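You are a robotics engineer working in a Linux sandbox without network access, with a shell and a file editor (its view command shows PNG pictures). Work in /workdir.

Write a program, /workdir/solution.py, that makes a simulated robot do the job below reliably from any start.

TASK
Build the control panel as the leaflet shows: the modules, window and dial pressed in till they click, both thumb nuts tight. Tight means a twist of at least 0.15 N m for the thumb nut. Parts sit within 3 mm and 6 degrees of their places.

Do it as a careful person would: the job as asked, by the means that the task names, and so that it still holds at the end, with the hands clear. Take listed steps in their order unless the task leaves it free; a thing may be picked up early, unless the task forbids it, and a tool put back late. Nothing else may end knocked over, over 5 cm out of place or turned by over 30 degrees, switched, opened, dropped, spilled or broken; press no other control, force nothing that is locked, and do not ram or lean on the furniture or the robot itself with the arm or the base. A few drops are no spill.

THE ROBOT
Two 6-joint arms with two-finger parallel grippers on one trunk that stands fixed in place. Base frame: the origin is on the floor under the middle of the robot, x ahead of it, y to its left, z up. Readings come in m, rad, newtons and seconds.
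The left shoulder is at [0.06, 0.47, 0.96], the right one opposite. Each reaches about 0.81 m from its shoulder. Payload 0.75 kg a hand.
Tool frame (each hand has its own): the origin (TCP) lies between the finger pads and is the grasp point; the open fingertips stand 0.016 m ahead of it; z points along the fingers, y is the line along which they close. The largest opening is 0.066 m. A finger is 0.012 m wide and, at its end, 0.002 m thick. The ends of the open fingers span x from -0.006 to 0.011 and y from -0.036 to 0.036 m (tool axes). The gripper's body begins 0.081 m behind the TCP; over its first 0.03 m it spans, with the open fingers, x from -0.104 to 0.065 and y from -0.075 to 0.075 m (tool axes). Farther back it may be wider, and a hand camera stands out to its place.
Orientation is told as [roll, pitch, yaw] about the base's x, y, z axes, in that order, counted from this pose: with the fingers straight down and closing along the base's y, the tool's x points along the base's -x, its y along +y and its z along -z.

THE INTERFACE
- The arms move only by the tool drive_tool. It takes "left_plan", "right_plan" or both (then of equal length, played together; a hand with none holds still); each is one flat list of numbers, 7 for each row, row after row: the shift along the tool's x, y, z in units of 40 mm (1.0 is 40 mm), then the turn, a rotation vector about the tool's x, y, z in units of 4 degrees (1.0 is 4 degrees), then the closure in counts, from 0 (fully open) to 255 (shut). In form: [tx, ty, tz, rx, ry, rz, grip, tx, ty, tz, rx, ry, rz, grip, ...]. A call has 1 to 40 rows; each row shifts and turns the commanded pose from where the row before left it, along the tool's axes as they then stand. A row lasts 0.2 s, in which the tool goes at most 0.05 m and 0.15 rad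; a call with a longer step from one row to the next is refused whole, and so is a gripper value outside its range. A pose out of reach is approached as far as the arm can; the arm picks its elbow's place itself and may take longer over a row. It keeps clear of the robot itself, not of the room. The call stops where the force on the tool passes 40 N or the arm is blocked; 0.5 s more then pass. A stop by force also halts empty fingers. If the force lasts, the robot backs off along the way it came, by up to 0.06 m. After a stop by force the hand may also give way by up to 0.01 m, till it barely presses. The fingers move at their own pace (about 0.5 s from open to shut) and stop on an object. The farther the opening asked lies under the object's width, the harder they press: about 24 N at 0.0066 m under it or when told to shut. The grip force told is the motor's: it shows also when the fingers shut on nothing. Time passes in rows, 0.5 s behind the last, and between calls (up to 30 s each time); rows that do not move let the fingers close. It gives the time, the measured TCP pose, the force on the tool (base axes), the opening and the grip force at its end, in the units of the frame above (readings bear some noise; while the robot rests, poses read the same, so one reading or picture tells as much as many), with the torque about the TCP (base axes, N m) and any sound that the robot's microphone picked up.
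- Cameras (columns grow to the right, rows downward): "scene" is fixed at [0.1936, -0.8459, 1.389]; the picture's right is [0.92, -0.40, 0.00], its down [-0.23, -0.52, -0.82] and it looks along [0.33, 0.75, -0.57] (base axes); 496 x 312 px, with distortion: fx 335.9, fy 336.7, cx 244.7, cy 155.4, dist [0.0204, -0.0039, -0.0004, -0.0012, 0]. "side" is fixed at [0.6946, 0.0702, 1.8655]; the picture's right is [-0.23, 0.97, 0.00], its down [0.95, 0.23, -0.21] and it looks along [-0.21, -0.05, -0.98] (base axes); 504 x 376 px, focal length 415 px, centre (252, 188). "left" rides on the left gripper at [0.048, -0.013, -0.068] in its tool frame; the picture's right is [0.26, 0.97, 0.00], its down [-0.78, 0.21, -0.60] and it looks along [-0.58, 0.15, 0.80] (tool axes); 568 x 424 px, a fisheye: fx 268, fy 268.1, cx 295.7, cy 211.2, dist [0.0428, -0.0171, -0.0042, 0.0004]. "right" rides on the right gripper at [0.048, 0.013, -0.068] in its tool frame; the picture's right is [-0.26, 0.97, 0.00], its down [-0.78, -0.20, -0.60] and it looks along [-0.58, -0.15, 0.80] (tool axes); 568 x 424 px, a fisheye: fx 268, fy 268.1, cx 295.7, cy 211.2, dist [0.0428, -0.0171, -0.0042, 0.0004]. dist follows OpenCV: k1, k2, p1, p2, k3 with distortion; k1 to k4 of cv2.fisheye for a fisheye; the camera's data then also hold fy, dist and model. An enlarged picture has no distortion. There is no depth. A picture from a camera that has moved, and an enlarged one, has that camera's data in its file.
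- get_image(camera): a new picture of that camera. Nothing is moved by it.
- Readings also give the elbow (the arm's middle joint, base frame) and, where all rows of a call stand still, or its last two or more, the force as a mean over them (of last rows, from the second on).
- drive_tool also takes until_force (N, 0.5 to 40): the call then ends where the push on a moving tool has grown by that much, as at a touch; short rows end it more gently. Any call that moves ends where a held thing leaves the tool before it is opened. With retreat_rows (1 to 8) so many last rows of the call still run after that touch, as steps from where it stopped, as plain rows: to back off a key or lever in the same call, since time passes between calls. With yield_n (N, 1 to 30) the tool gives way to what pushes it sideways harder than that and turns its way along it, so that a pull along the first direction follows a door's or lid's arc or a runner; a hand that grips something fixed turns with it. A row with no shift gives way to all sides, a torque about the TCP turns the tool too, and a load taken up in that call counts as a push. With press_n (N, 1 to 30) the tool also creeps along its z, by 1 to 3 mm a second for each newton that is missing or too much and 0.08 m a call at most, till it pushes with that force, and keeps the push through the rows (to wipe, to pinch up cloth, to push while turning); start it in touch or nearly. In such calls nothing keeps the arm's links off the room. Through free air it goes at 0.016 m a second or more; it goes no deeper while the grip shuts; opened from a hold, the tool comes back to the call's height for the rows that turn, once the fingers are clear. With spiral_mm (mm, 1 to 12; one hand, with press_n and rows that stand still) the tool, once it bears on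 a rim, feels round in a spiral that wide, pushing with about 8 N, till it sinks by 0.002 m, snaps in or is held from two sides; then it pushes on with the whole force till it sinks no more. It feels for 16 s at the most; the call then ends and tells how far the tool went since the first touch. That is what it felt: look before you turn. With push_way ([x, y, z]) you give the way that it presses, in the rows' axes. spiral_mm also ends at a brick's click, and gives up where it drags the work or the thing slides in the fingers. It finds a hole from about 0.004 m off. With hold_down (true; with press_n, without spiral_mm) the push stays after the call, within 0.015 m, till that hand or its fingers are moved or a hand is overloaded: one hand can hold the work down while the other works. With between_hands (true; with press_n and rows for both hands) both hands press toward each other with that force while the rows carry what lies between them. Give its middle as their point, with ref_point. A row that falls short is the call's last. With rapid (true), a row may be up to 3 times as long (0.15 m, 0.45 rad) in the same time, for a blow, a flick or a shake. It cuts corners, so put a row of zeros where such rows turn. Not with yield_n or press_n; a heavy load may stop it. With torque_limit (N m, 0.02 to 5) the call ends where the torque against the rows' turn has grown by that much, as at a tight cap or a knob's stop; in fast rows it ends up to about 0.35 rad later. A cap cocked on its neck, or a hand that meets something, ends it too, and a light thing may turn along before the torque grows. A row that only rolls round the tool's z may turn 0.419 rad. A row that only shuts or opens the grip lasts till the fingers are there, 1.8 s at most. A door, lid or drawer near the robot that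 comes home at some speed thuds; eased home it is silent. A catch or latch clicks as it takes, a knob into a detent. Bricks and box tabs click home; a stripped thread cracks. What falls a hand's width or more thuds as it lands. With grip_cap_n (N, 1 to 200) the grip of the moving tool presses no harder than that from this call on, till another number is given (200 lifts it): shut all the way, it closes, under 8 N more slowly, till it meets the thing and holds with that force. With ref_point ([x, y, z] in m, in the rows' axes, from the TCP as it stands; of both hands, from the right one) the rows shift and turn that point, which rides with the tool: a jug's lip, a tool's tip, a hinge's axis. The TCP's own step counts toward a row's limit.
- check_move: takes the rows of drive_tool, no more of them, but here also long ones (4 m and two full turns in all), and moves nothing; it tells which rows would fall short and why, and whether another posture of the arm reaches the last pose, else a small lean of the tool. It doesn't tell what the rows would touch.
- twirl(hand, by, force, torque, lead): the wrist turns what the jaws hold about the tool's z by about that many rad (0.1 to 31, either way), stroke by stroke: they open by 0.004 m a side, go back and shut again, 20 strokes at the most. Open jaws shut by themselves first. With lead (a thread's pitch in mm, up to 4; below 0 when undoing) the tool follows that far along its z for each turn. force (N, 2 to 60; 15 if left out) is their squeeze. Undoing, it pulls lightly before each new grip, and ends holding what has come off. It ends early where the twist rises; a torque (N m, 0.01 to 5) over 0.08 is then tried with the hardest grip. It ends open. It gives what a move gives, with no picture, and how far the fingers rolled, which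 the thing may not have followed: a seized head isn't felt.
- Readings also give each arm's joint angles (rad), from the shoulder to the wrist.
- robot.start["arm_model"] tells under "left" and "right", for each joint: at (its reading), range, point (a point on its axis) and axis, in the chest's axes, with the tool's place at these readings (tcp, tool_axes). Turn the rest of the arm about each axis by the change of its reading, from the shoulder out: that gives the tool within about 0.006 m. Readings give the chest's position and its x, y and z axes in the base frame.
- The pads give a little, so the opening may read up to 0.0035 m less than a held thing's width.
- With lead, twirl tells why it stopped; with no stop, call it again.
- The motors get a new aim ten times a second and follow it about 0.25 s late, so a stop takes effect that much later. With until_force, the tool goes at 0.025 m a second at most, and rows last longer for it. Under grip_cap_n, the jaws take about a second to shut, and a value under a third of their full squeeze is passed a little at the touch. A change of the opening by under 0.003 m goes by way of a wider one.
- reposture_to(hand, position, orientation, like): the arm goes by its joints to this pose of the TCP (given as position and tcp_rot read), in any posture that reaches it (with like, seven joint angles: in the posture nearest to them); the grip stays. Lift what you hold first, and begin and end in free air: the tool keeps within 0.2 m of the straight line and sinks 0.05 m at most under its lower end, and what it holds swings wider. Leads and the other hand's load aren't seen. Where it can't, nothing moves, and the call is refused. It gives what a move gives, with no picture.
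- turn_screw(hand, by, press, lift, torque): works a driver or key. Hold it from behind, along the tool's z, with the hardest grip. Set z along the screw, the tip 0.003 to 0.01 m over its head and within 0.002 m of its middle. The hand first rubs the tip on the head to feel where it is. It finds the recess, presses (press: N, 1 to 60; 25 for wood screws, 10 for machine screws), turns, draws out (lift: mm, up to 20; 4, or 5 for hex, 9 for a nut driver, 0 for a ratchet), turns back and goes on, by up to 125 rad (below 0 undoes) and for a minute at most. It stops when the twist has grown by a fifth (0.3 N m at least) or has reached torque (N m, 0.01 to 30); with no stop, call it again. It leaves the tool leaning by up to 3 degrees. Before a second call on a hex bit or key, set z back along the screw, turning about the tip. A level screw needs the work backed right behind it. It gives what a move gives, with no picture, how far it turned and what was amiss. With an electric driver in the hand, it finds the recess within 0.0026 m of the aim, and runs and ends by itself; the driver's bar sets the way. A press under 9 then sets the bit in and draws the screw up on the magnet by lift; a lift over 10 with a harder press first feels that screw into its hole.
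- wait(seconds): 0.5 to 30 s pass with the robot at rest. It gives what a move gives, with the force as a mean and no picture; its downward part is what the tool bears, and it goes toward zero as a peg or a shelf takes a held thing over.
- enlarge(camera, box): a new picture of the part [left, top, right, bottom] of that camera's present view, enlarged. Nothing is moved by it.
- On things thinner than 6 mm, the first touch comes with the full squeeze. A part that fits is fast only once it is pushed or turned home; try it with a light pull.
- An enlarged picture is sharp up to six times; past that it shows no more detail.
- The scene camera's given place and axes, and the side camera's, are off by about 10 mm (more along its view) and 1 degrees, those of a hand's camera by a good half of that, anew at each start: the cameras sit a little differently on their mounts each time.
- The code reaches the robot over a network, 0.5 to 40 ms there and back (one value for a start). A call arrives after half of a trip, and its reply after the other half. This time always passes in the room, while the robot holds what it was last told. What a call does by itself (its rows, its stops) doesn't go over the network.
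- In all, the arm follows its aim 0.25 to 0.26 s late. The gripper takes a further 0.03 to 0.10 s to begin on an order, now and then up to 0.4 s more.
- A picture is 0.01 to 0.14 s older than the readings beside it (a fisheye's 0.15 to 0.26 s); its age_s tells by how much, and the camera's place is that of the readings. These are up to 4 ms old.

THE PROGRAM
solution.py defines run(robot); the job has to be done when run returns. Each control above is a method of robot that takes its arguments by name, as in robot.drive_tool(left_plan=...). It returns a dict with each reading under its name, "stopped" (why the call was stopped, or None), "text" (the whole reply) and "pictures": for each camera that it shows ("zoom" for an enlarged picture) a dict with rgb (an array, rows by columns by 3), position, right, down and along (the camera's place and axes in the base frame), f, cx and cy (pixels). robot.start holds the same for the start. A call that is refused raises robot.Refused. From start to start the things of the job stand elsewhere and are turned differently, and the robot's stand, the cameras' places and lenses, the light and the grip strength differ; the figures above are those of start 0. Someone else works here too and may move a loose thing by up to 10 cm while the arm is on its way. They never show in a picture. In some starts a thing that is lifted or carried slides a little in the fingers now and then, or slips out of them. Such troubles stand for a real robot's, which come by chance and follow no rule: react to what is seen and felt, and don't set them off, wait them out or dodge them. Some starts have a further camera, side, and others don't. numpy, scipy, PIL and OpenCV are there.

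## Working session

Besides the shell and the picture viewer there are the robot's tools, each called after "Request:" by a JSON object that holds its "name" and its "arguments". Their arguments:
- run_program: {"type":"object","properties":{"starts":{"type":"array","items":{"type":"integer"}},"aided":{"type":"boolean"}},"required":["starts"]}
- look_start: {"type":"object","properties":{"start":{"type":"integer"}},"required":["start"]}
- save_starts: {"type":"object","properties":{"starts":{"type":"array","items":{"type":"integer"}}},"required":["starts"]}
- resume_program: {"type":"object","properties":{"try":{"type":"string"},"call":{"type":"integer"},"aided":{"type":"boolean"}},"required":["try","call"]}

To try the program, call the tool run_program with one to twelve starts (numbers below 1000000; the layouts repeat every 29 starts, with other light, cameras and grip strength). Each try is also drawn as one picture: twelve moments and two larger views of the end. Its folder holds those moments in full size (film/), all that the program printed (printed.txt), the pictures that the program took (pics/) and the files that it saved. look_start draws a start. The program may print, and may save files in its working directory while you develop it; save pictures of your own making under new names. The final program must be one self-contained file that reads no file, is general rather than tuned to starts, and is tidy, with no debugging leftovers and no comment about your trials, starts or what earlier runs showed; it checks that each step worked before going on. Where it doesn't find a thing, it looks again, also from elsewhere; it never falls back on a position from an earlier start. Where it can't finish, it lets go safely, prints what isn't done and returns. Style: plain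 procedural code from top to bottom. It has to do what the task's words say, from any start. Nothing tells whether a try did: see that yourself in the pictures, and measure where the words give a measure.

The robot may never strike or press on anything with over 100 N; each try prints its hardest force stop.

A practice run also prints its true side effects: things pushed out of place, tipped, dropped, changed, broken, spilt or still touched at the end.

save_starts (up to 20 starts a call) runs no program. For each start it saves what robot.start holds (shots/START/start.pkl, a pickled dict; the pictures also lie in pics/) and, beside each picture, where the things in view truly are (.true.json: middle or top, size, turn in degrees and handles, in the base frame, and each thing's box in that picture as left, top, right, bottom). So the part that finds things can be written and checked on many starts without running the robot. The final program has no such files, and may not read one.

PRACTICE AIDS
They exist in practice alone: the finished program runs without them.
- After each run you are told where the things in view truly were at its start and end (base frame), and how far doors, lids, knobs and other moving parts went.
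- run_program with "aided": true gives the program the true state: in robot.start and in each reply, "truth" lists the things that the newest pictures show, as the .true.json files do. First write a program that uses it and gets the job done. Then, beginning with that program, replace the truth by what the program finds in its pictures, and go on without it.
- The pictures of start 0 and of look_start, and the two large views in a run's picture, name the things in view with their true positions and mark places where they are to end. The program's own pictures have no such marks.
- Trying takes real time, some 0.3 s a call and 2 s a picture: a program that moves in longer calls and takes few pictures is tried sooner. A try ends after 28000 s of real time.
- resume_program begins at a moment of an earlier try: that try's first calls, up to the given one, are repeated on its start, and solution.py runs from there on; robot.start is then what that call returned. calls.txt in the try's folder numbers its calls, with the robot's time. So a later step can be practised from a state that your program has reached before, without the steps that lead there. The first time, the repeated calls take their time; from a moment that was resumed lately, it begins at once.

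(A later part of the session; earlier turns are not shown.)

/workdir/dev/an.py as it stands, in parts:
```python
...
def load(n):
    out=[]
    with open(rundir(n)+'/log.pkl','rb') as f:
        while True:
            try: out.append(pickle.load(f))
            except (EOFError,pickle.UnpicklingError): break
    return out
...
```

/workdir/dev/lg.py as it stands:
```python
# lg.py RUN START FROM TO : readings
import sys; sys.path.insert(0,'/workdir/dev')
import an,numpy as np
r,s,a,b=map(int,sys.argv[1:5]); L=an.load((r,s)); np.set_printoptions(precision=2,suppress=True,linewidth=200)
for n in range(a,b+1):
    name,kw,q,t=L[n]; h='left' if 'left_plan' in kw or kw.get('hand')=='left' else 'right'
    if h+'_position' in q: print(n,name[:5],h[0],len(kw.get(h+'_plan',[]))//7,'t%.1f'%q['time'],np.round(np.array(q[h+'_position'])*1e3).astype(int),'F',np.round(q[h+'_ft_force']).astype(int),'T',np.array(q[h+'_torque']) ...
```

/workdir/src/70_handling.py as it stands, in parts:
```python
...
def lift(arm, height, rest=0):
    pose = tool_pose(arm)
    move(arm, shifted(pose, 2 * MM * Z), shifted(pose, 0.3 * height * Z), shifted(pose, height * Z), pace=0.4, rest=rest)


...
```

```bash
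cd /workdir; sed -n '/DONE fascia/,$p' runs/031_start55/notes.txt | grep -v mark | sed 's/\(approach \[[^]]*\]\).*/\1/' | cut -c1-100 | sed -n '8,34p'; echo; sed -n '/DONE fascia/,$p' runs/031_start51/notes.txt | grep -v mark | grep -B12 -m1 "try dial" | sed 's/\(approach \[[^]]*\]\).*/\1/' | cut -c1-100; for s in 53 56; do  sed -n '/tap dial/,$p' runs/031_start$s/notes.txt | grep -E "press|heard" | head -12 | awk '{$1="";printf "%s",$0}'; echo; done
```

```text
456  gap 45.00 46.00
458  hold 0.81 [-0.8 0.1 -0.5 -0.3 0.4 0.1]
458  seat cost 1.07 detour 4.44
460  hold 0.77 [-0.2 -0. 0.6 1.2 2. 2.8]
461  panel 0.96 [-0.5 0.6 -0.9 0. -0.7 0. ]
462    TEXT heard: pop
462   approach [0.6 3. 7. ]
463   approach [1.7 3.2 5.8]
464   approach [ 0.2 -0.4 -1.7]
465   approach [0.7 0.6 2.1]
466   approach [-0.9 1. 0.9]
467   down 0 [-0.8 -1.3 -1.7]
468   down 0 [-0.9 -2. -4.1]
469   down 0 [-1.8 -2.6 -8.5]
469  try dial 0.50 0 lean 22 -8.47 ['pop']
470 TROUBLE the selector switch has come loose
474  set down [ 1.2 1.1 1. 0.7 -0.2 -0.2]
478 STEP 17 dial 1 call 478 t=717 cpu=82
481  examine dial left 0.83 [2.8 2.1 0.1] tilt 1.63 foot -0.07
481  tap selector switch 1.10
483  panel 0.97 [ 2.3 -1.7 0.8 -0.1 -0.3 -0. ]
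484    TEXT heard: snap
484   approach [ 0.2 -0.3 -3.4]
485   approach [ 0.2 -0.3 -3.3]
486   approach [-0. -0.1 -3.3]
487   approach [ 0.1 -0.1 -3.3]
488   approach [ 0.1 -0.1 -3.3]

284  panel 0.96 [-0.1 -0.1 -0.5 -0.1 0.1 0. ]
285   approach [1.1 0.2 2.7]
286   approach [0.6 0.6 2.8]
287   approach [0.5 0.5 0.9]
288   down 0 [-0.6 -2. 0.2]
289   down 0 [-0.5 -1.6 -0.4]
290   down 0 [-0.9 -0.8 -0.9]
291    TEXT heard: pop
291   down 1 [-0.4 -0.9 -2. ]
292   down 0 [-0.9 -0.6 -3.3]
293   down 0 [-0.5 -0.2 -3.5]
294   down 1 [-1.5 -1. -4.6]
294  try dial 0.50 0 lean 11 -4.59 ['pop']
 press 0 [ 0.8 -0.9] 4.81 press 1 [ 0.9 -0.9] 4.91 press 2 [0.4 0. ] 3.94 press 1 [0.7 0.4] 4.36 press 2 [ 0.2 -0.7] 4.93 TEXT heard: snap, pop press 3 [-0.1 0.1] -0.03 press 2 [ 0.7 -0.5] -0.56 press 1 [ 1.1 -1.4] 0.41 press 2 [ 0.9 -1.1] 0.32 press 3 [ 1.2 -0.6] -0.05 press 4 [ 1. -0.9] -0.46
 press 0 [1.3 0.9] 6.21 press 1 [1.2 1. ] 6.31 press 2 [1.2 1.2] 5.50 press 1 [-0.7 2.4] 1.58 press 0 [0.7 0.5] -0.10 press 0 [0.8 0.7] -0.20 press 1 [0.2 0.2] -0.00 press 2 [-0.2 -0.4] 0.51 TEXT heard: snap press 3 [-0.1 -0.2] -1.60 TEXT heard: pop press 0 [1.8 1.1] 6.69
```

```bash
cd /workdir
cat > tmp/lagfit.py <<'E'
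import sys,re,glob,numpy as np
np.set_printoptions(precision=1,suppress=True,linewidth=200)
sys.path.insert(0,'dev'); from an import load
for d in sorted(glob.glob('runs/031_*'))+sorted(glob.glob('runs/030_*'))[:5]:
    L=load(d); R={'left':[],'right':[]}; prev=-9
    for l in open(d+'/notes.txt'):
        m=re.match(r'(\d+) +approach \[(.*?)\] \[(.*?)\]',l)
        if m:
            n=int(m.group(1))
            if n!=prev+1:
                name=[k for k in L[n][1] if 'plan' in k][0][:-5]; R[name].append(np.array((m.group(2)+' '+m.group(3)).split(),float))
            prev=n
    for k,v in R.items():
        if len(v)>4: v=np.array(v); print(d[5:],k[0],len(v),'z %.1f+-%.1f'%(np.median(v[:,2]),v[:,2].std()),'max %.1f min %.1f'%(v[:,2].max(),v[:,2].min()),'j2 %.0f+-%.0f'%(np.median(v[:,4]),v[:,4].std()),'j3 %.0f+-%.0f'%(np.median(v[:,5]),v[:,5].std()))
E
python3 tmp/lagfit.py; python3 dev/lg.py 31 55 458 464 | cut -c1-200
```

```text
031_start31 l 38 z 1.7+-1.6 max 4.0 min -2.0 j2 -13+-5 j3 -3+-10
031_start31 r 11 z 1.4+-1.5 max 4.9 min -0.4 j2 -11+-15 j3 0+-10
031_start35 l 10 z 1.4+-1.9 max 6.8 min 0.6 j2 -8+-4 j3 -6+-4
031_start35 r 5 z 0.7+-1.2 max 3.0 min -0.4 j2 -7+-14 j3 -1+-2
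031_start37 l 14 z 0.6+-1.3 max 2.5 min -1.8 j2 -5+-4 j3 -9+-8
031_start37 r 6 z 1.5+-1.7 max 4.4 min -0.3 j2 -8+-15 j3 -8+-4
031_start39 l 10 z 1.7+-1.3 max 3.0 min -0.9 j2 -6+-5 j3 -9+-10
031_start39 r 6 z 0.9+-1.3 max 3.4 min -1.0 j2 -8+-13 j3 -4+-4
031_start44 l 20 z 1.1+-1.5 max 2.6 min -3.9 j2 -8+-4 j3 -10+-7
031_start44 r 10 z 2.7+-2.2 max 8.1 min 0.4 j2 -10+-12 j3 -6+-8
031_start51 r 20 z 1.6+-1.4 max 5.3 min -0.4 j2 -6+-9 j3 -9+-8
031_start53 l 20 z 2.6+-1.1 max 4.8 min 0.5 j2 -15+-7 j3 4+-13
031_start53 r 6 z 0.7+-1.8 max 4.2 min -0.9 j2 -9+-15 j3 0+-3
031_start55 l 29 z -0.4+-2.0 max 3.2 min -3.7 j2 -3+-5 j3 -10+-8
031_start55 r 8 z 2.5+-2.7 max 7.0 min -0.7 j2 -7+-14 j3 -8+-8
031_start56 l 11 z 0.9+-1.3 max 3.0 min -1.3 j2 -12+-6 j3 3+-8
031_start56 r 5 z 3.3+-1.6 max 3.9 min 0.1 j2 -9+-14 j3 -9+-4
030_start10 l 24 z 1.9+-1.4 max 4.0 min -0.6 j2 -11+-4 j3 -4+-9
030_start10 r 12 z 0.9+-1.7 max 4.3 min -1.5 j2 -10+-16 j3 -2+-12
030_start12 r 38 z 1.1+-1.3 max 5.5 min -2.0 j2 -9+-6 j3 -7+-9
030_start15 l 14 z 1.0+-1.4 max 4.4 min -0.6 j2 -10+-6 j3 -2+-14
030_start15 r 18 z 2.1+-2.0 max 8.9 min 0.1 j2 -12+-8 j3 -1+-7
030_start2 l 16 z 1.1+-1.1 max 3.7 min -0.6 j2 -8+-4 j3 -6+-10
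030_start2 r 8 z 1.8+-1.7 max 5.2 min 0.1 j2 -10+-12 j3 -3+-7
030_start22 l 8 z 1.6+-0.5 max 2.0 min 0.7 j2 -4+-3 j3 -22+-7
030_start22 r 13 z 1.0+-1.0 max 2.5 min -0.7 j2 -8+-3 j3 -6+-8
459 drive r 20 t698.3 [480  33 849] F [ -9 -11   1] T [-0.09  0.14  0.11] gap 44.9 g 32.6 j [-0.04  1.07  0.06]
462 drive r 4 t699.9 [470  18 814] F [3 5 0] T [ 0.15 -0.02 -0.07] gap 44.9 g 32.0 j [ 0.    0.84 -0.01]
463 drive r 1 t700.6 [469  18 815] F [ 0 -1 -5] T [ 0.07 -0.1   0.01] gap 44.9 g 32.7 j [ 0.    0.85 -0.02]
464 drive r 1 t701.3 [471  22 823] F [ 6  6 -5] T [-0.15  0.06  0.02] gap 44.9 g 32.3 j [-0.    0.85 -0.01]
```

```bash
cd /workdir; wc -l src/*.py
```

```text
    66 src/00_head.py
   134 src/10_shapes.py
   129 src/20_parts.py
   166 src/30_vision.py
   179 src/35_finding.py
   170 src/40_arms.py
   207 src/45_planning.py
   192 src/50_looking.py
   298 src/60_knowing.py
   340 src/70_handling.py
    77 src/75_nuts.py
   160 src/80_job.py
  2118 total
```

```bash
cd /workdir; cat src/40_arms.py src/70_handling.py
```

```text
# ---------------------------------------------------------------- the arms

JOINTS = [0, 1, 3, 4, 5, 6]
TOOL_DOWN = np.diag([-1.0, 1.0, -1.0])
TOOL_LENGTH = 0.2
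ARM_LENGTH = 0.606
HAND_RADIUS = 0.135
FULL_GAP = 0.066
STIFFNESS = np.array([70, 220, 200, 50, 60, 20])
# How far a joint's command has to lead it to turn it backward, and forward; and how that grows with the reach.
LAG = np.array([[-5, 0.5, -17, -2.5, -2.5, -4.5], [5.5, 2, -1, 2, 1.5, 5.5]]) * 1e-3
LAG_BY_REACH = np.array([[0, -72, 0, 0, 0, 0], [0, -19, 0, 0, 0, 0]]) * 1e-3


def chain(arm, angles):
    """The tool's pose at these joint angles, and its derivative by them."""
    pose, axes, points = np.eye(4), [], []
    for axis, point, angle in zip(arm["axes"], arm["points"], angles - arm["at"]):
        axes.append(pose[:3, :3] @ axis)
        points.append(carry(pose, point))
        rotation = turn(axis * angle)
        pose = pose @ frame(rotation, point - rotation @ point)
    pose = pose @ arm["tool"]
    return pose, np.hstack([np.cross(axes, pose[:3, 3] - points), axes]).T


def solve(arm, pose, angles):
    """The joint angles near the given ones that bring the tool to the pose."""
    for _ in range(8):
        reached, slope = chain(arm, angles)
        step = np.linalg.solve(slope.T @ slope + 1e-6 * np.eye(6), slope.T @ difference(pose, reached))
        angles = angles + step / max(1, np.abs(step).max() / 0.4)
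        if np.abs(step).max() < 2e-3:
            break
    return angles


def take_readings(arm, reply):
    name = arm["name"]
    rotation = Rotation.from_euler("xyz", reply[name + "_tcp_rot"]).as_matrix() @ TOOL_DOWN
    arm["read"] = frame(rotation, reply[name + "_position"])
    arm["angles"] = solve(arm, arm["read"], np.array(reply[name + "_joint angles"])[JOINTS])
    arm["gap"] = reply[name + "_finger_gap"]
    arm["sounds"] += re.findall("snap|pop", str(reply.get("heard")))


def make_arm(robot, name):
    model = robot.start["arm_model"][name]
    chest = frame(np.transpose(robot.start["chest axes"]), robot.start["chest position"])
    arm = {"robot": robot, "name": name, "grip": 0, "lag": np.zeros(6), "in step": False, "sounds": [],
           "errors": np.zeros(12), "white": np.full(3, 4.8), "rack": frame(None, 9 * X),
           "at": np.array(model["at"])[JOINTS], "points": carry(chest, np.array(model["point"])[JOINTS]),
           "axes": unit(np.array(model["axis"])[JOINTS] @ chest[:3, :3].T),
           "tool": chest @ frame(turn(turn_vector(np.transpose(model["tool_axes"]))), model["tcp"])}
    arm["shoulder"] = arm["points"][1]
    take_readings(arm, robot.start)
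    arm["lens"] = robot.start["pictures"][name]
    arm["mount"] = inverse(arm["read"]) @ picture_pose(arm["lens"])
    return arm


def tool_pose(arm):
    """Where the tool truly is, allowing for the joints' zero errors."""
    return chain(arm, arm["angles"] + arm["errors"][:6])[0]


def drive(arm, aims, rest=0, **options):
    """Commands the joint angles in aims one row each, then rests for so many rows."""
    last, plan = chain(arm, arm["angles"] + arm["lag"])[0], []
    for angles in aims:
        pose = chain(arm, angles)[0]
        step = inverse(last) @ pose
        shift, vector = step[:3, 3], turn_vector(step[:3, :3])
        count = int(max(np.linalg.norm(shift) / 0.049, np.linalg.norm(vector) / (0.44 if "rapid" in options else 0.148))) + 1
        for k in range(count):
            plan += [*(turn(-vector * k / count) @ shift / count / 0.04), *(vector / count / (4 * DEG)), arm["grip"]]
        last = pose
    plan += [0, 0, 0, 0, 0, 0, arm["grip"]] * rest
    aim = aims[-1] if len(aims) else arm["angles"] + arm["lag"]
    for first in range(0, len(plan), 280):
        rows = [float(number) for number in plan[first:first + 280]]
        reply = arm["robot"].drive_tool(**{arm["name"] + "_plan": rows}, **options)
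        take_readings(arm, reply)
        arm["lag"] = aim - arm["angles"]
        if reply["stopped"]:
            arm["lag"], arm["in step"] = np.zeros(6), False
            raise RuntimeError(reply["stopped"])
        if "out of reach" in reply["text"]:
            arm["lag"], arm["in step"] = np.clip(arm["lag"], *(LAG + 0.5 * LAG_BY_REACH)), False
            raise RuntimeError(f"the {arm['name']} arm falls short")
    return reply


def get_in_step(arm):
    """Commands the pose at which the arm stands, if it isn't known what pose is commanded."""
    pose, angles = arm["read"], arm["angles"]
    if not arm["in step"]:
        with suppress(arm["robot"].Refused):
            take_readings(arm, arm["robot"].reposture_to(
                hand=arm["name"], position=pose[:3, 3].tolist(), like=np.insert(angles, 2, 0).tolist(),
                orientation=Rotation.from_matrix(pose[:3, :3] @ TOOL_DOWN).as_euler("xyz").tolist()))
            arm["lag"], arm["in step"] = angles - arm["angles"], True
        note(" in step", arm["in step"], arm["lag"] * 1e3)


def lean_and_twist(arm, pose):
    """The tool's lean from the upright, and its roll from having the camera toward the shoulder."""
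    axis = np.cross(-Z, pose[:3, 2])
    lean = unit(axis) * np.arctan2(np.linalg.norm(axis), -pose[2, 2])
    side = turn(-lean) @ pose[:3, 0]
    inward = arm["shoulder"] - carry(pose, -TOOL_LENGTH * Z)
    return lean, np.arctan2(inward[0] * side[1] - inward[1] * side[0], inward[:2] @ side[:2])


def posed(arm, place, lean, twist):
    leaning = turn(lean)
    inward = arm["shoulder"] - place - TOOL_LENGTH * leaning[:, 2]
    return frame(leaning @ turn(Z * (np.arctan2(-inward[1], -inward[0]) + twist)) @ TOOL_DOWN, place)


def from_rack(arm, tools, shifts=0.0):
    """The level way from the rack beside the bench to the body of the hand."""
    body = carry(inverse(arm["rack"]), tools[..., :3, 3] - 0.11 * tools[..., :3, 2] + shifts)
    return np.minimum(body[..., :2], -1e-6) @ arm["rack"][:3, :2].T


def between(arm, start, end, pace=1.0):
    """The poses of a straight move, one for each row, bent where it would overstretch the arm or near the rack."""
    ends = [np.hstack([pose[:3, 3], *lean_and_twist(arm, pose)]) for pose in (start, end)]
    change = ends[1] - ends[0]
    angle = max(np.linalg.norm(change[3:]), np.linalg.norm(difference(end, start)[3:]))
    count = int(max(np.linalg.norm(change[:3]) / 0.04, angle / 0.13) / pace) + 1
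    for state in np.linspace(*ends, count + 1)[1:]:
        pose = posed(arm, state[:3], state[3:6], state[6])
        away = from_rack(arm, pose)
        pose = shifted(pose, unit(away) * max(0, HAND_RADIUS - np.linalg.norm(away)))
        wrist = carry(pose, -TOOL_LENGTH * Z) - arm["shoulder"]
        yield shifted(pose, unit(wrist) * min(0, ARM_LENGTH - 0.007 - np.linalg.norm(wrist)))


def play_of(arm, pose):
    return LAG + LAG_BY_REACH * np.linalg.norm((carry(pose, -0.15 * Z) - arm["shoulder"])[:2])


def push(arm, targets, rest=0, **options):
    """Leads the tool through (pose, force) pairs, one a row.

    Each joint's command leads it by enough to overcome its friction, and to press with the force by its softness.
    """
    angles, before, lag, aims = arm["angles"] + arm["errors"][:6], arm["angles"], arm["lag"], []
    for pose, force in targets:
        angles = solve(arm, pose, angles)
        aim = angles - arm["errors"][:6] + force @ chain(arm, angles)[1][:3] / STIFFNESS
        before, lag = aim, np.clip(lag + 8 * (aim - before), *play_of(arm, pose))
        aims.append(aim + lag)
    return drive(arm, aims, rest, **options)


def move(arm, *poses, pace=1.0, rest=0):
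    """Takes the tool along straight lines through the poses."""
    get_in_step(arm)
    legs = zip((tool_pose(arm), *poses), poses)
    push(arm, [(pose, np.zeros(3)) for start, end in legs for pose in between(arm, start, end, pace)], rest)


def set_gap(arm, gap):
    """Sets the opening that the next rows ask for."""
    arm["grip"] = float(np.clip(255 * (1 - gap / FULL_GAP), 0, 255))


# ---------------------------------------------------------------- picking up and putting down

def approach(arm, pose, tolerance, *lead_in):
    """Comes to the pose by way of the offsets in lead_in, and corrects its aim till it is within tolerance mm."""
    move(arm, *[shifted(pose, offset * MM) for offset in lead_in], pose, pace=0.4, rest=1)
    blocked = 0
    for attempt in range(5):
        miss = difference(pose, tool_pose(arm))
        note("  approach", miss[:3] / MM, np.round(arm["lag"] * 1e3))
        if np.linalg.norm(miss[:3]) < (tolerance + 0.25 * attempt) * MM:
            return
        blocked += miss[2] < -3.5 * MM
        if blocked > 1:
            raise RuntimeError("something is in the way")
        move(arm, nudged(pose, 0.15 * miss))


def relax(arm, rest=0):
    """Leaves the tool where it is, each joint's command in the middle of its play."""
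    drive(arm, [arm["angles"] + play_of(arm, tool_pose(arm)).mean(0)], rest)


def lift(arm, height, rest=0):
    pose = tool_pose(arm)
    move(arm, shifted(pose, 2 * MM * Z), shifted(pose, 0.3 * height * Z), shifted(pose, height * Z), pace=0.4, rest=rest)


def reach_for(bench, thing, choice):
    """Brings the open fingers to the thing, after a last look at it from just above."""
    arm = choice["arm"]
    set_gap(arm, max(choice["gap"], 0.025))
    travel(bench, arm, shifted(thing["pose"] @ choice["reach"], 0.035 * Z))
    if thing["seat"] is not None:
        seen = sight_panel(bench, look(arm, carry(thing["pose"] @ choice["reach"], PAD), 0.12))
    else:
        target = carry(thing["pose"] @ choice["reach"], PAD) if is_large(thing) else middle_of(thing)
        view, others = look(arm, target, min(thing["model"]["radius"], 0.1) + 0.02), neighbours(bench, thing, thing["pose"])
        score, pose = recognise(view, thing, [shifted(thing["pose"], z * MM * Z) for z in (0, -3, 3)], 9, others)
        note(" hover", score, difference(pose, thing["pose"]) / U)
        show(view, thing["model"], pose, others, score)
        seen = score > (0.68 if is_large(thing) else 0.5)
        thing["pose"] = pose if seen else thing["pose"]
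    if not seen:
        raise RuntimeError(f"the {thing['name']} isn't where it was")
    set_gap(arm, choice["gap"])
    approach(arm, thing["pose"] @ choice["reach"], 1.8, 25 * Z)


def grasp(bench, thing, choice):
    arm = choice["arm"]
    reach_for(bench, thing, choice)
    set_gap(arm, 0)
    drive(arm, [], 3)
    note(" gap", arm["gap"] / MM, choice["width"] / MM)
    if not choice["width"] - 4 * MM < arm["gap"] < choice["width"] + 6 * MM:
        release(bench, arm, choice["gap"])
        raise RuntimeError(f"the fingers missed the {thing['name']}")


def release(bench, arm, gap):
    """Opens the fingers where they are, and lifts them clear."""
    hold, bench["hold"] = bench["hold"], None
    relax(arm)
    if hold:
        hold["thing"]["pose"] = tool_pose(arm) @ inverse(hold["grip"])
    set_gap(arm, gap)
    drive(arm, [], 3)
    lift(arm, 0.035)


def check_hold(bench):
    """Measures how the thing lies in the fingers. It may slide and pivot between the pads, and seldom cants."""
    hold = bench["hold"]
    arm, thing = hold["arm"], hold["thing"]
    if arm["gap"] < hold["width"] - 4 * MM:
        raise RuntimeError(f"the {thing['name']} has slipped out of the fingers")
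    pad = carry(tool_pose(arm), PAD)
    target = pad if is_large(thing) else carry(tool_pose(arm) @ inverse(hold["grip"]), thing["model"]["middle"])
    view = look(arm, target, min(thing["model"]["radius"], 0.1) + 0.012)
    tool, score, pose = tool_pose(arm), -1, None
    axes = np.kron(np.eye(2), tool[:3, :3])
    for enough, most_pitch, most_cant in ((0.72, 5, 0), (0.66, 50, 0), (0, 45, 30)):
        angles = sorted(np.mgrid[-most_cant:most_cant + 1:5, -most_pitch:most_pitch + 1:5, :1].reshape(3, -1).T * DEG,
                        key=np.linalg.norm)
        guesses = [tool @ pivoted(angle) @ inverse(hold["grip"]) for angle in angles]
        doubt = spread(4, 8) if most_cant or is_large(thing) else spread([4, 1, 4], [0.7, 5, 0.7])
        result = recognise(view, thing, guesses, 4 + most_pitch / 10, (), axes @ doubt @ axes.T)
        note(" hold", result[0], difference(inverse(tool) @ result[1], inverse(hold["grip"])) / U)
        if result[0] > score + 0.07:
            score, pose = result
        if score > enough:
            break
    show(view, thing["model"], pose, (), score)
    if score < (0.6 if is_large(thing) else 0.42):
        raise RuntimeError(f"the {thing['name']} can't be made out between the fingers")
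    thing["pose"], hold["grip"] = pose, inverse(pose) @ tool


def set_down(bench, pose):
    """Puts the held thing down at about that pose."""
    hold = bench["hold"]
    arm, tool = hold["arm"], pose @ hold["grip"]
    move(arm, shifted(tool, 8 * MM * Z), shifted(tool, 4 * MM * Z), shifted(tool, -MM * Z), pace=0.15, rest=1)
    for _ in range(3):
        before = tool_pose(arm)
        move(arm, shifted(before, -3 * MM * Z))
        if before[2, 3] - tool_pose(arm)[2, 3] < 1.2 * MM:
            break
    note(" set down", difference(tool_pose(arm), tool) / U)
    release(bench, arm, opening(hold["width"], 7))


def let_go(bench):
    """Ends a try that went wrong: puts down what is held, and lifts the hands clear."""
    hold = bench["hold"]
    if hold:
        arm, thing = hold["arm"], hold["thing"]
        thing["pose"] = tool_pose(arm) @ inverse(hold["grip"])
        try:
            relax(arm, rest=2)
            if arm["gap"] > 3 * MM:
                pose = best_stopover(bench, hold, hold["stops"])[1]
                travel(bench, arm, shifted(pose @ hold["grip"], 0.02 * Z))
                set_down(bench, pose)
            else:
                middle = middle_of(thing)
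                thing["pose"] = resting(thing["model"], thing["pose"][:3, :3], middle, height_map(bench, [thing])[cells(middle)])
        except RuntimeError:
            release(bench, arm, opening(hold["width"], 5))
        bench["hold"] = None
    for arm in bench["arms"]:
        if tool_pose(arm)[2, 3] < bench["station"][2, 3] + 0.06:
            lift(arm, 0.04)


# ---------------------------------------------------------------- fitting parts to their seats

# How far above its seat a part first meets the socket or the peg that it goes into or over, in mm.
ENTRY = {"circuit board": 22, "selector switch": 4.7, "display": 4.7, "buzzer": 3.9, "coding plug": 4.7, "relay": 4.7,
         "grey button": 9.9, "green button": 9.9, "red button": 9.9, "light ring": 24, "fascia": 15, "thumb nut": 12,
         "dial": 12, "window": 3}
# For the large parts: the radius of the posts, the height of the holes' mouths in the part, and its tipping.
POSTS = {"circuit board": (6, 0, 0.27), "fascia": (3, 10, 0.12)}
ON_SHAFT = ("light ring", "dial")
# Where a small part is tried on its seat after each look, in mm toward the shoulder and sideways.
TRIES = [[(0.5, 0), (2.2, 0), (-1.2, 0)], [(0.5, 0), (1.2, 1.7), (1.2, -1.7), (3.7, 0)],
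         [(-0.7, 1.7), (-0.7, -1.7), (-2.7, 0), (3, 1.7), (3, -1.7)]]
CLICKING = ("selector switch", "display", "buzzer", "coding plug", "relay", "window", "dial")


def height_over(hold, goal):
    """How far the held thing is above the goal, in mm."""
    return ((tool_pose(hold["arm"]) @ inverse(hold["grip"]))[2, 3] - goal[2, 3]) / MM


def entry_pose(thing, goal, way, tipping, ahead, height):
    """A large part's pose so many mm along its way and over the posts' tops, tipped so that they dip into its holes."""
    radius, mouth, angle = POSTS[thing["name"]]
    pivot, rotation = (mouth * Z - radius * way * Y) * MM, turn(tipping * angle * way * X)
    return goal @ frame(rotation, pivot - rotation @ pivot + (ahead * way * Y + (ENTRY[thing["name"]] + height) * Z) * MM)


def slide_in(bench, goal):
    """Draws a large part along, tipped, till the posts catch in its holes, then rights and lowers it."""
    hold = bench["hold"]
    arm, thing = hold["arm"], hold["thing"]
    zones = danger_zones(height_map(bench, [thing]))

    def tool_at(way, *place):
        return entry_pose(thing, goal, way, *place) @ hold["grip"]

    way = min((-1, 1), key=lambda way: max(strain(arm, tool_at(way, 1, ahead, 0)) for ahead in (-9, 2))
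              + crowding(zones, tool_at(way, 1, 2, 0), hold["width"]))
    if thing["name"] == "circuit board":
        back, beyond, dip = -6.5, 3.5, -4.5
        approach(arm, tool_at(way, 1, 0, 18), 1.5)
        move(arm, tool_at(way, 1, 0, 7), tool_at(way, 1, back, 5), pace=0.1)
    else:
        back, beyond, dip = -3, 2.5, -2
        approach(arm, tool_at(way, 1, back - 1, 4), 2, 8 * Z)
    # Tipping, way and height in mm, and the pushes down and forward in N.
    drawing = [(1, back, 0, 0, 0), *[(1, ahead, dip, 0, 0.5) for ahead in np.linspace(back, beyond, 6)]]
    righting = [(tipping, beyond, min(dip, -3), 1, beyond / 3.5) for tipping in (0.8, 0.6, 0.4, 0.2, 0, -0.12)]
    righting.append((0, beyond - 0.5, -4, 1, 0))
    for stages in (drawing[:2], drawing[2:], righting):
        push(arm, [(tool_at(way, *place), along * way * goal[:3, 1] - down * Z) for *place, down, along in stages])
        note(" slid", way * goal[:2, 1], difference(tool_pose(arm) @ inverse(hold["grip"]), entry_pose(thing, goal, way, stages[-1][0], 0, 0))[:3] / MM, 0)
    return sink(bench, goal, tool_pose(arm), 0.5) < (11 if thing["name"] == "circuit board" else 3.5)


def sink(bench, goal, tool, enough):
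    """Lowers the part bit by bit to enough mm over the goal, wriggling it where it is held up. Gives the height reached."""
    hold = bench["hold"]
    arm, name = hold["arm"], hold["thing"]["name"]
    step, radius, load, patience = (3, 1.2, 1, 3) if name in POSTS else (1.5, 0.6, 0.4, 2) if name in ON_SHAFT else (1.8, 0.8, 1.1, 3)
    height, stalls = height_over(hold, goal), 0
    while height > enough and stalls <= patience and not has_clicked(bench):
        tool = frame(tool[:3, :3], np.where([height < ENTRY[name] - 2] * 2 + [True], tool_pose(arm)[:3, 3], tool[:3, 3]))
        angles = np.linspace(0, 2 * np.pi, 4 + 2 * stalls if stalls else 0)
        circle = np.c_[np.cos(angles), np.sin(angles), 0 * angles]
        push(arm, [(shifted(tool, (radius * stalls * way - step * Z) * MM), stalls * (0.2 * way - load * Z))
                   for way in [*circle, np.zeros(3)]], 1)
        before, height = height, height_over(hold, goal)
        note("  down", stalls, difference(tool_pose(arm) @ inverse(hold["grip"]), goal)[:3] / MM - ENTRY[name] * Z)
        stalls = stalls + 1 if before - height < 0.6 else 0
    return height


def feel_in(bench, goal, tries):
    """Tries a small part on its seat here and there, till it goes in."""
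    hold = bench["hold"]
    arm, name = hold["arm"], hold["thing"]["name"]
    inward = unit((arm["shoulder"] - goal[:3, 3]) * [1, 1, 0])
    enough = ENTRY[name] - 4.5 if name in ON_SHAFT else 6.5 if name == "thumb nut" else 0.5
    for k, (x, y) in enumerate(tries):
        tool = shifted(goal @ hold["grip"], (x * inward + y * np.cross(Z, inward) + (ENTRY[name] + 2.5) * Z) * MM)
        if k:
            lift(arm, 0.006)
        approach(arm, tool, 1, 3 * Z if k else 7 * Z)
        height = sink(bench, goal, tool, enough)
        note(" try", name, x, y, "lean", int(np.arccos(-tool[2, 2]) / DEG), height - ENTRY[name], bench["sounds"])
        if name == "dial" and clicks_missing(bench):
            lift(arm, 0.02)
            raise RuntimeError("the selector switch has come loose")
        if height <= max(enough, 0.4 * ENTRY[name]) or has_clicked(bench):
            return True
    return False


def clicks_missing(bench):
    """How many parts have yet to click: a part snaps as it goes home, and pops if it comes out again."""
    return max(0, len(bench["sounds"]) - 2 * bench["sounds"].count("snap"))


def has_clicked(bench):
    return "due" in bench["sounds"] and not clicks_missing(bench)


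def tap(bench, thing):
    """Presses a part in its seat with the fingertips, ever harder till it clicks. They straddle the selector's shaft."""
    ring = [ring for ring in things_named(bench, "light ring") if thing["model"] is SELECTOR and ring["pose"] is not None
            and np.linalg.norm(middle_of(ring) - middle_of(thing)) < 0.01]
    top = (12 + 10 * len(ring)) * MM if thing["model"] is SELECTOR else thing["model"]["size"][2]
    target = dict(thing, pinches=[((0, 0, top / MM + 4), ANY_WAY, 0, 0)], failed=[])
    choice = best_grip(bench, target, np.zeros((2, 1)), danger_zones(height_map(bench, [thing, *ring])))
    note(" tap", thing["name"], choice["cost"])
    if choice["cost"] >= 80:
        raise RuntimeError(f"there is no way to press the {thing['name']}")
    arm, reach = choice["arm"], choice["reach"]
    lowest = carry(reach, np.array([4 - np.clip(50 * reach[2, 0], -5, 5), 0, 15]) * MM)
    reach = shifted(reach, (top + 6 * MM) * Z - lowest)
    reach_for(bench, thing, dict(choice, reach=reach, gap=choice["gap"] * (thing["model"] is SELECTOR)))
    tool, stalls = thing["pose"] @ reach, 0
    floor, forces = tool[2, 3] - 11 * MM, (0, 0.3, 1, 2, 4, 8, 14)
    while clicks_missing(bench) and stalls < len(forces) and tool[2, 3] > floor:
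        tool[2, 3] = tool_pose(arm)[2, 3] - 1.5 * MM
        push(arm, [(tool, -forces[stalls] * Z)], 1)
        note("  press", stalls, (tool_pose(arm) - tool)[:2, 3] / MM, (tool_pose(arm)[2, 3] - floor) / MM - 5)
        stalls = stalls + 1 if tool_pose(arm)[2, 3] > tool[2, 3] + MM else max(stalls - 1, 0)
    lift(arm, 0.035)


def goals_of(bench, thing, seat):
    """The poses in which the thing sits right on the seat."""
    goal = bench["things"][0]["pose"] @ seat
    return np.array([reoriented(thing["model"], goal, (goal @ other)[:3, :3]) for other in thing["alike"]])


def hover_over(thing, goal, grip, height=32):
    """The tool's pose so many mm over the seat's entry, drawn back till the camera sees the seat past the part."""
    tool = goal @ grip
    return shifted(tool, ((ENTRY[thing["name"]] + height) * Z - 0.4 * height * unit(tool[:3, 0] * [1, 1, 0])) * MM)


def put_in_seat(bench, seat, which):
    """Brings the held part into its seat, and presses it home."""
    hold = bench["hold"]
    arm, thing = hold["arm"], hold["thing"]
    name = thing["name"]
    for attempt, tries in enumerate(TRIES[:1] if is_large(thing) else TRIES):
        over = hover_over(thing, goals_of(bench, thing, seat)[which], hold["grip"])
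        if attempt:
            lift(arm, 0.015)
            move(arm, over, rest=2)
        else:
            travel(bench, arm, over)
        check_hold(bench)
        if not is_large(thing) and not sight_panel(bench, look(arm, goals_of(bench, thing, seat)[0][:3, 3], 0.11)):
            raise RuntimeError("the panel isn't where it was")
        goal = goals_of(bench, thing, seat)[which]
        if goal[2, 2] < 0:
            which, upright = which - 1, goals_of(bench, thing, seat)[which - 1]
            goal, hold["grip"] = upright, inverse(upright) @ goal @ hold["grip"]
        if slide_in(bench, goal) if is_large(thing) else feel_in(bench, goal, tries):
            break
        truth(arm, name)
    else:
        raise RuntimeError(f"the {name} doesn't go into its seat")
    release(bench, arm, opening(hold["width"], 3))
    truth(arm, name)


def is_on_panel(bench, thing):
    return (np.abs(carry(inverse(bench["things"][0]["pose"]), middle_of(thing))[:2]) < [0.17, 0.07]).all()


def carry_toward_seat(bench, thing, seat):
    """Takes the part into its seat, or to the next stopover on the way."""
    thing["origin"] = thing["pose"]
    choice, stops = plan_route(bench, thing, goals_of(bench, thing, seat))
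    if choice["cost"] >= 80:
        raise RuntimeError(f"there is no way to grip the {thing['name']}")
    arm, reach = choice["arm"], thing["pose"] @ choice["reach"]
    note(" plan", arm["name"], choice["cost"], "lean", np.arccos(min(1, -reach[2, 2])) / DEG, "width", choice["width"] / MM, "stretch", stretch(arm, reach) / MM)
    goal = goals_of(bench, thing, seat)[0]
    if is_large(thing) and strain(arm, goal @ choice["grip"]) < 15 and not is_on_panel(bench, thing):
        set_gap(arm, FULL_GAP)
        travel(bench, arm, hover_over(thing, goal, choice["grip"], 110))
        if not sight_panel(bench, look(arm, goal[:3, 3], 0.2)):
            raise RuntimeError("the panel isn't where it was")
    stale = is_large(thing) and is_on_panel(bench, thing)
    thing["failed"].append(reach[:3, :3])
    grasp(bench, thing, choice)
    thing["handled"] = True
    hold = bench["hold"] = dict(choice, thing=thing, stops=stops)
    lift(arm, 0.03, 2)
    check_hold(bench)
    zones = danger_zones(height_map(bench, [thing]))
    (cost,), (which,) = seating_costs(arm, thing, goals_of(bench, thing, seat), hold["grip"][None], [hold["width"]], zones)
    detour, pose = best_stopover(bench, hold, stops)
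    note(" seat cost", cost, "detour", detour)
    if cost < detour + 1.5 and not stale:
        put_in_seat(bench, seat, which)
    else:
        travel(bench, arm, shifted(pose @ hold["grip"], 0.02 * Z))
        check_hold(bench)
        set_down(bench, pose)
    thing["failed"].pop()
```

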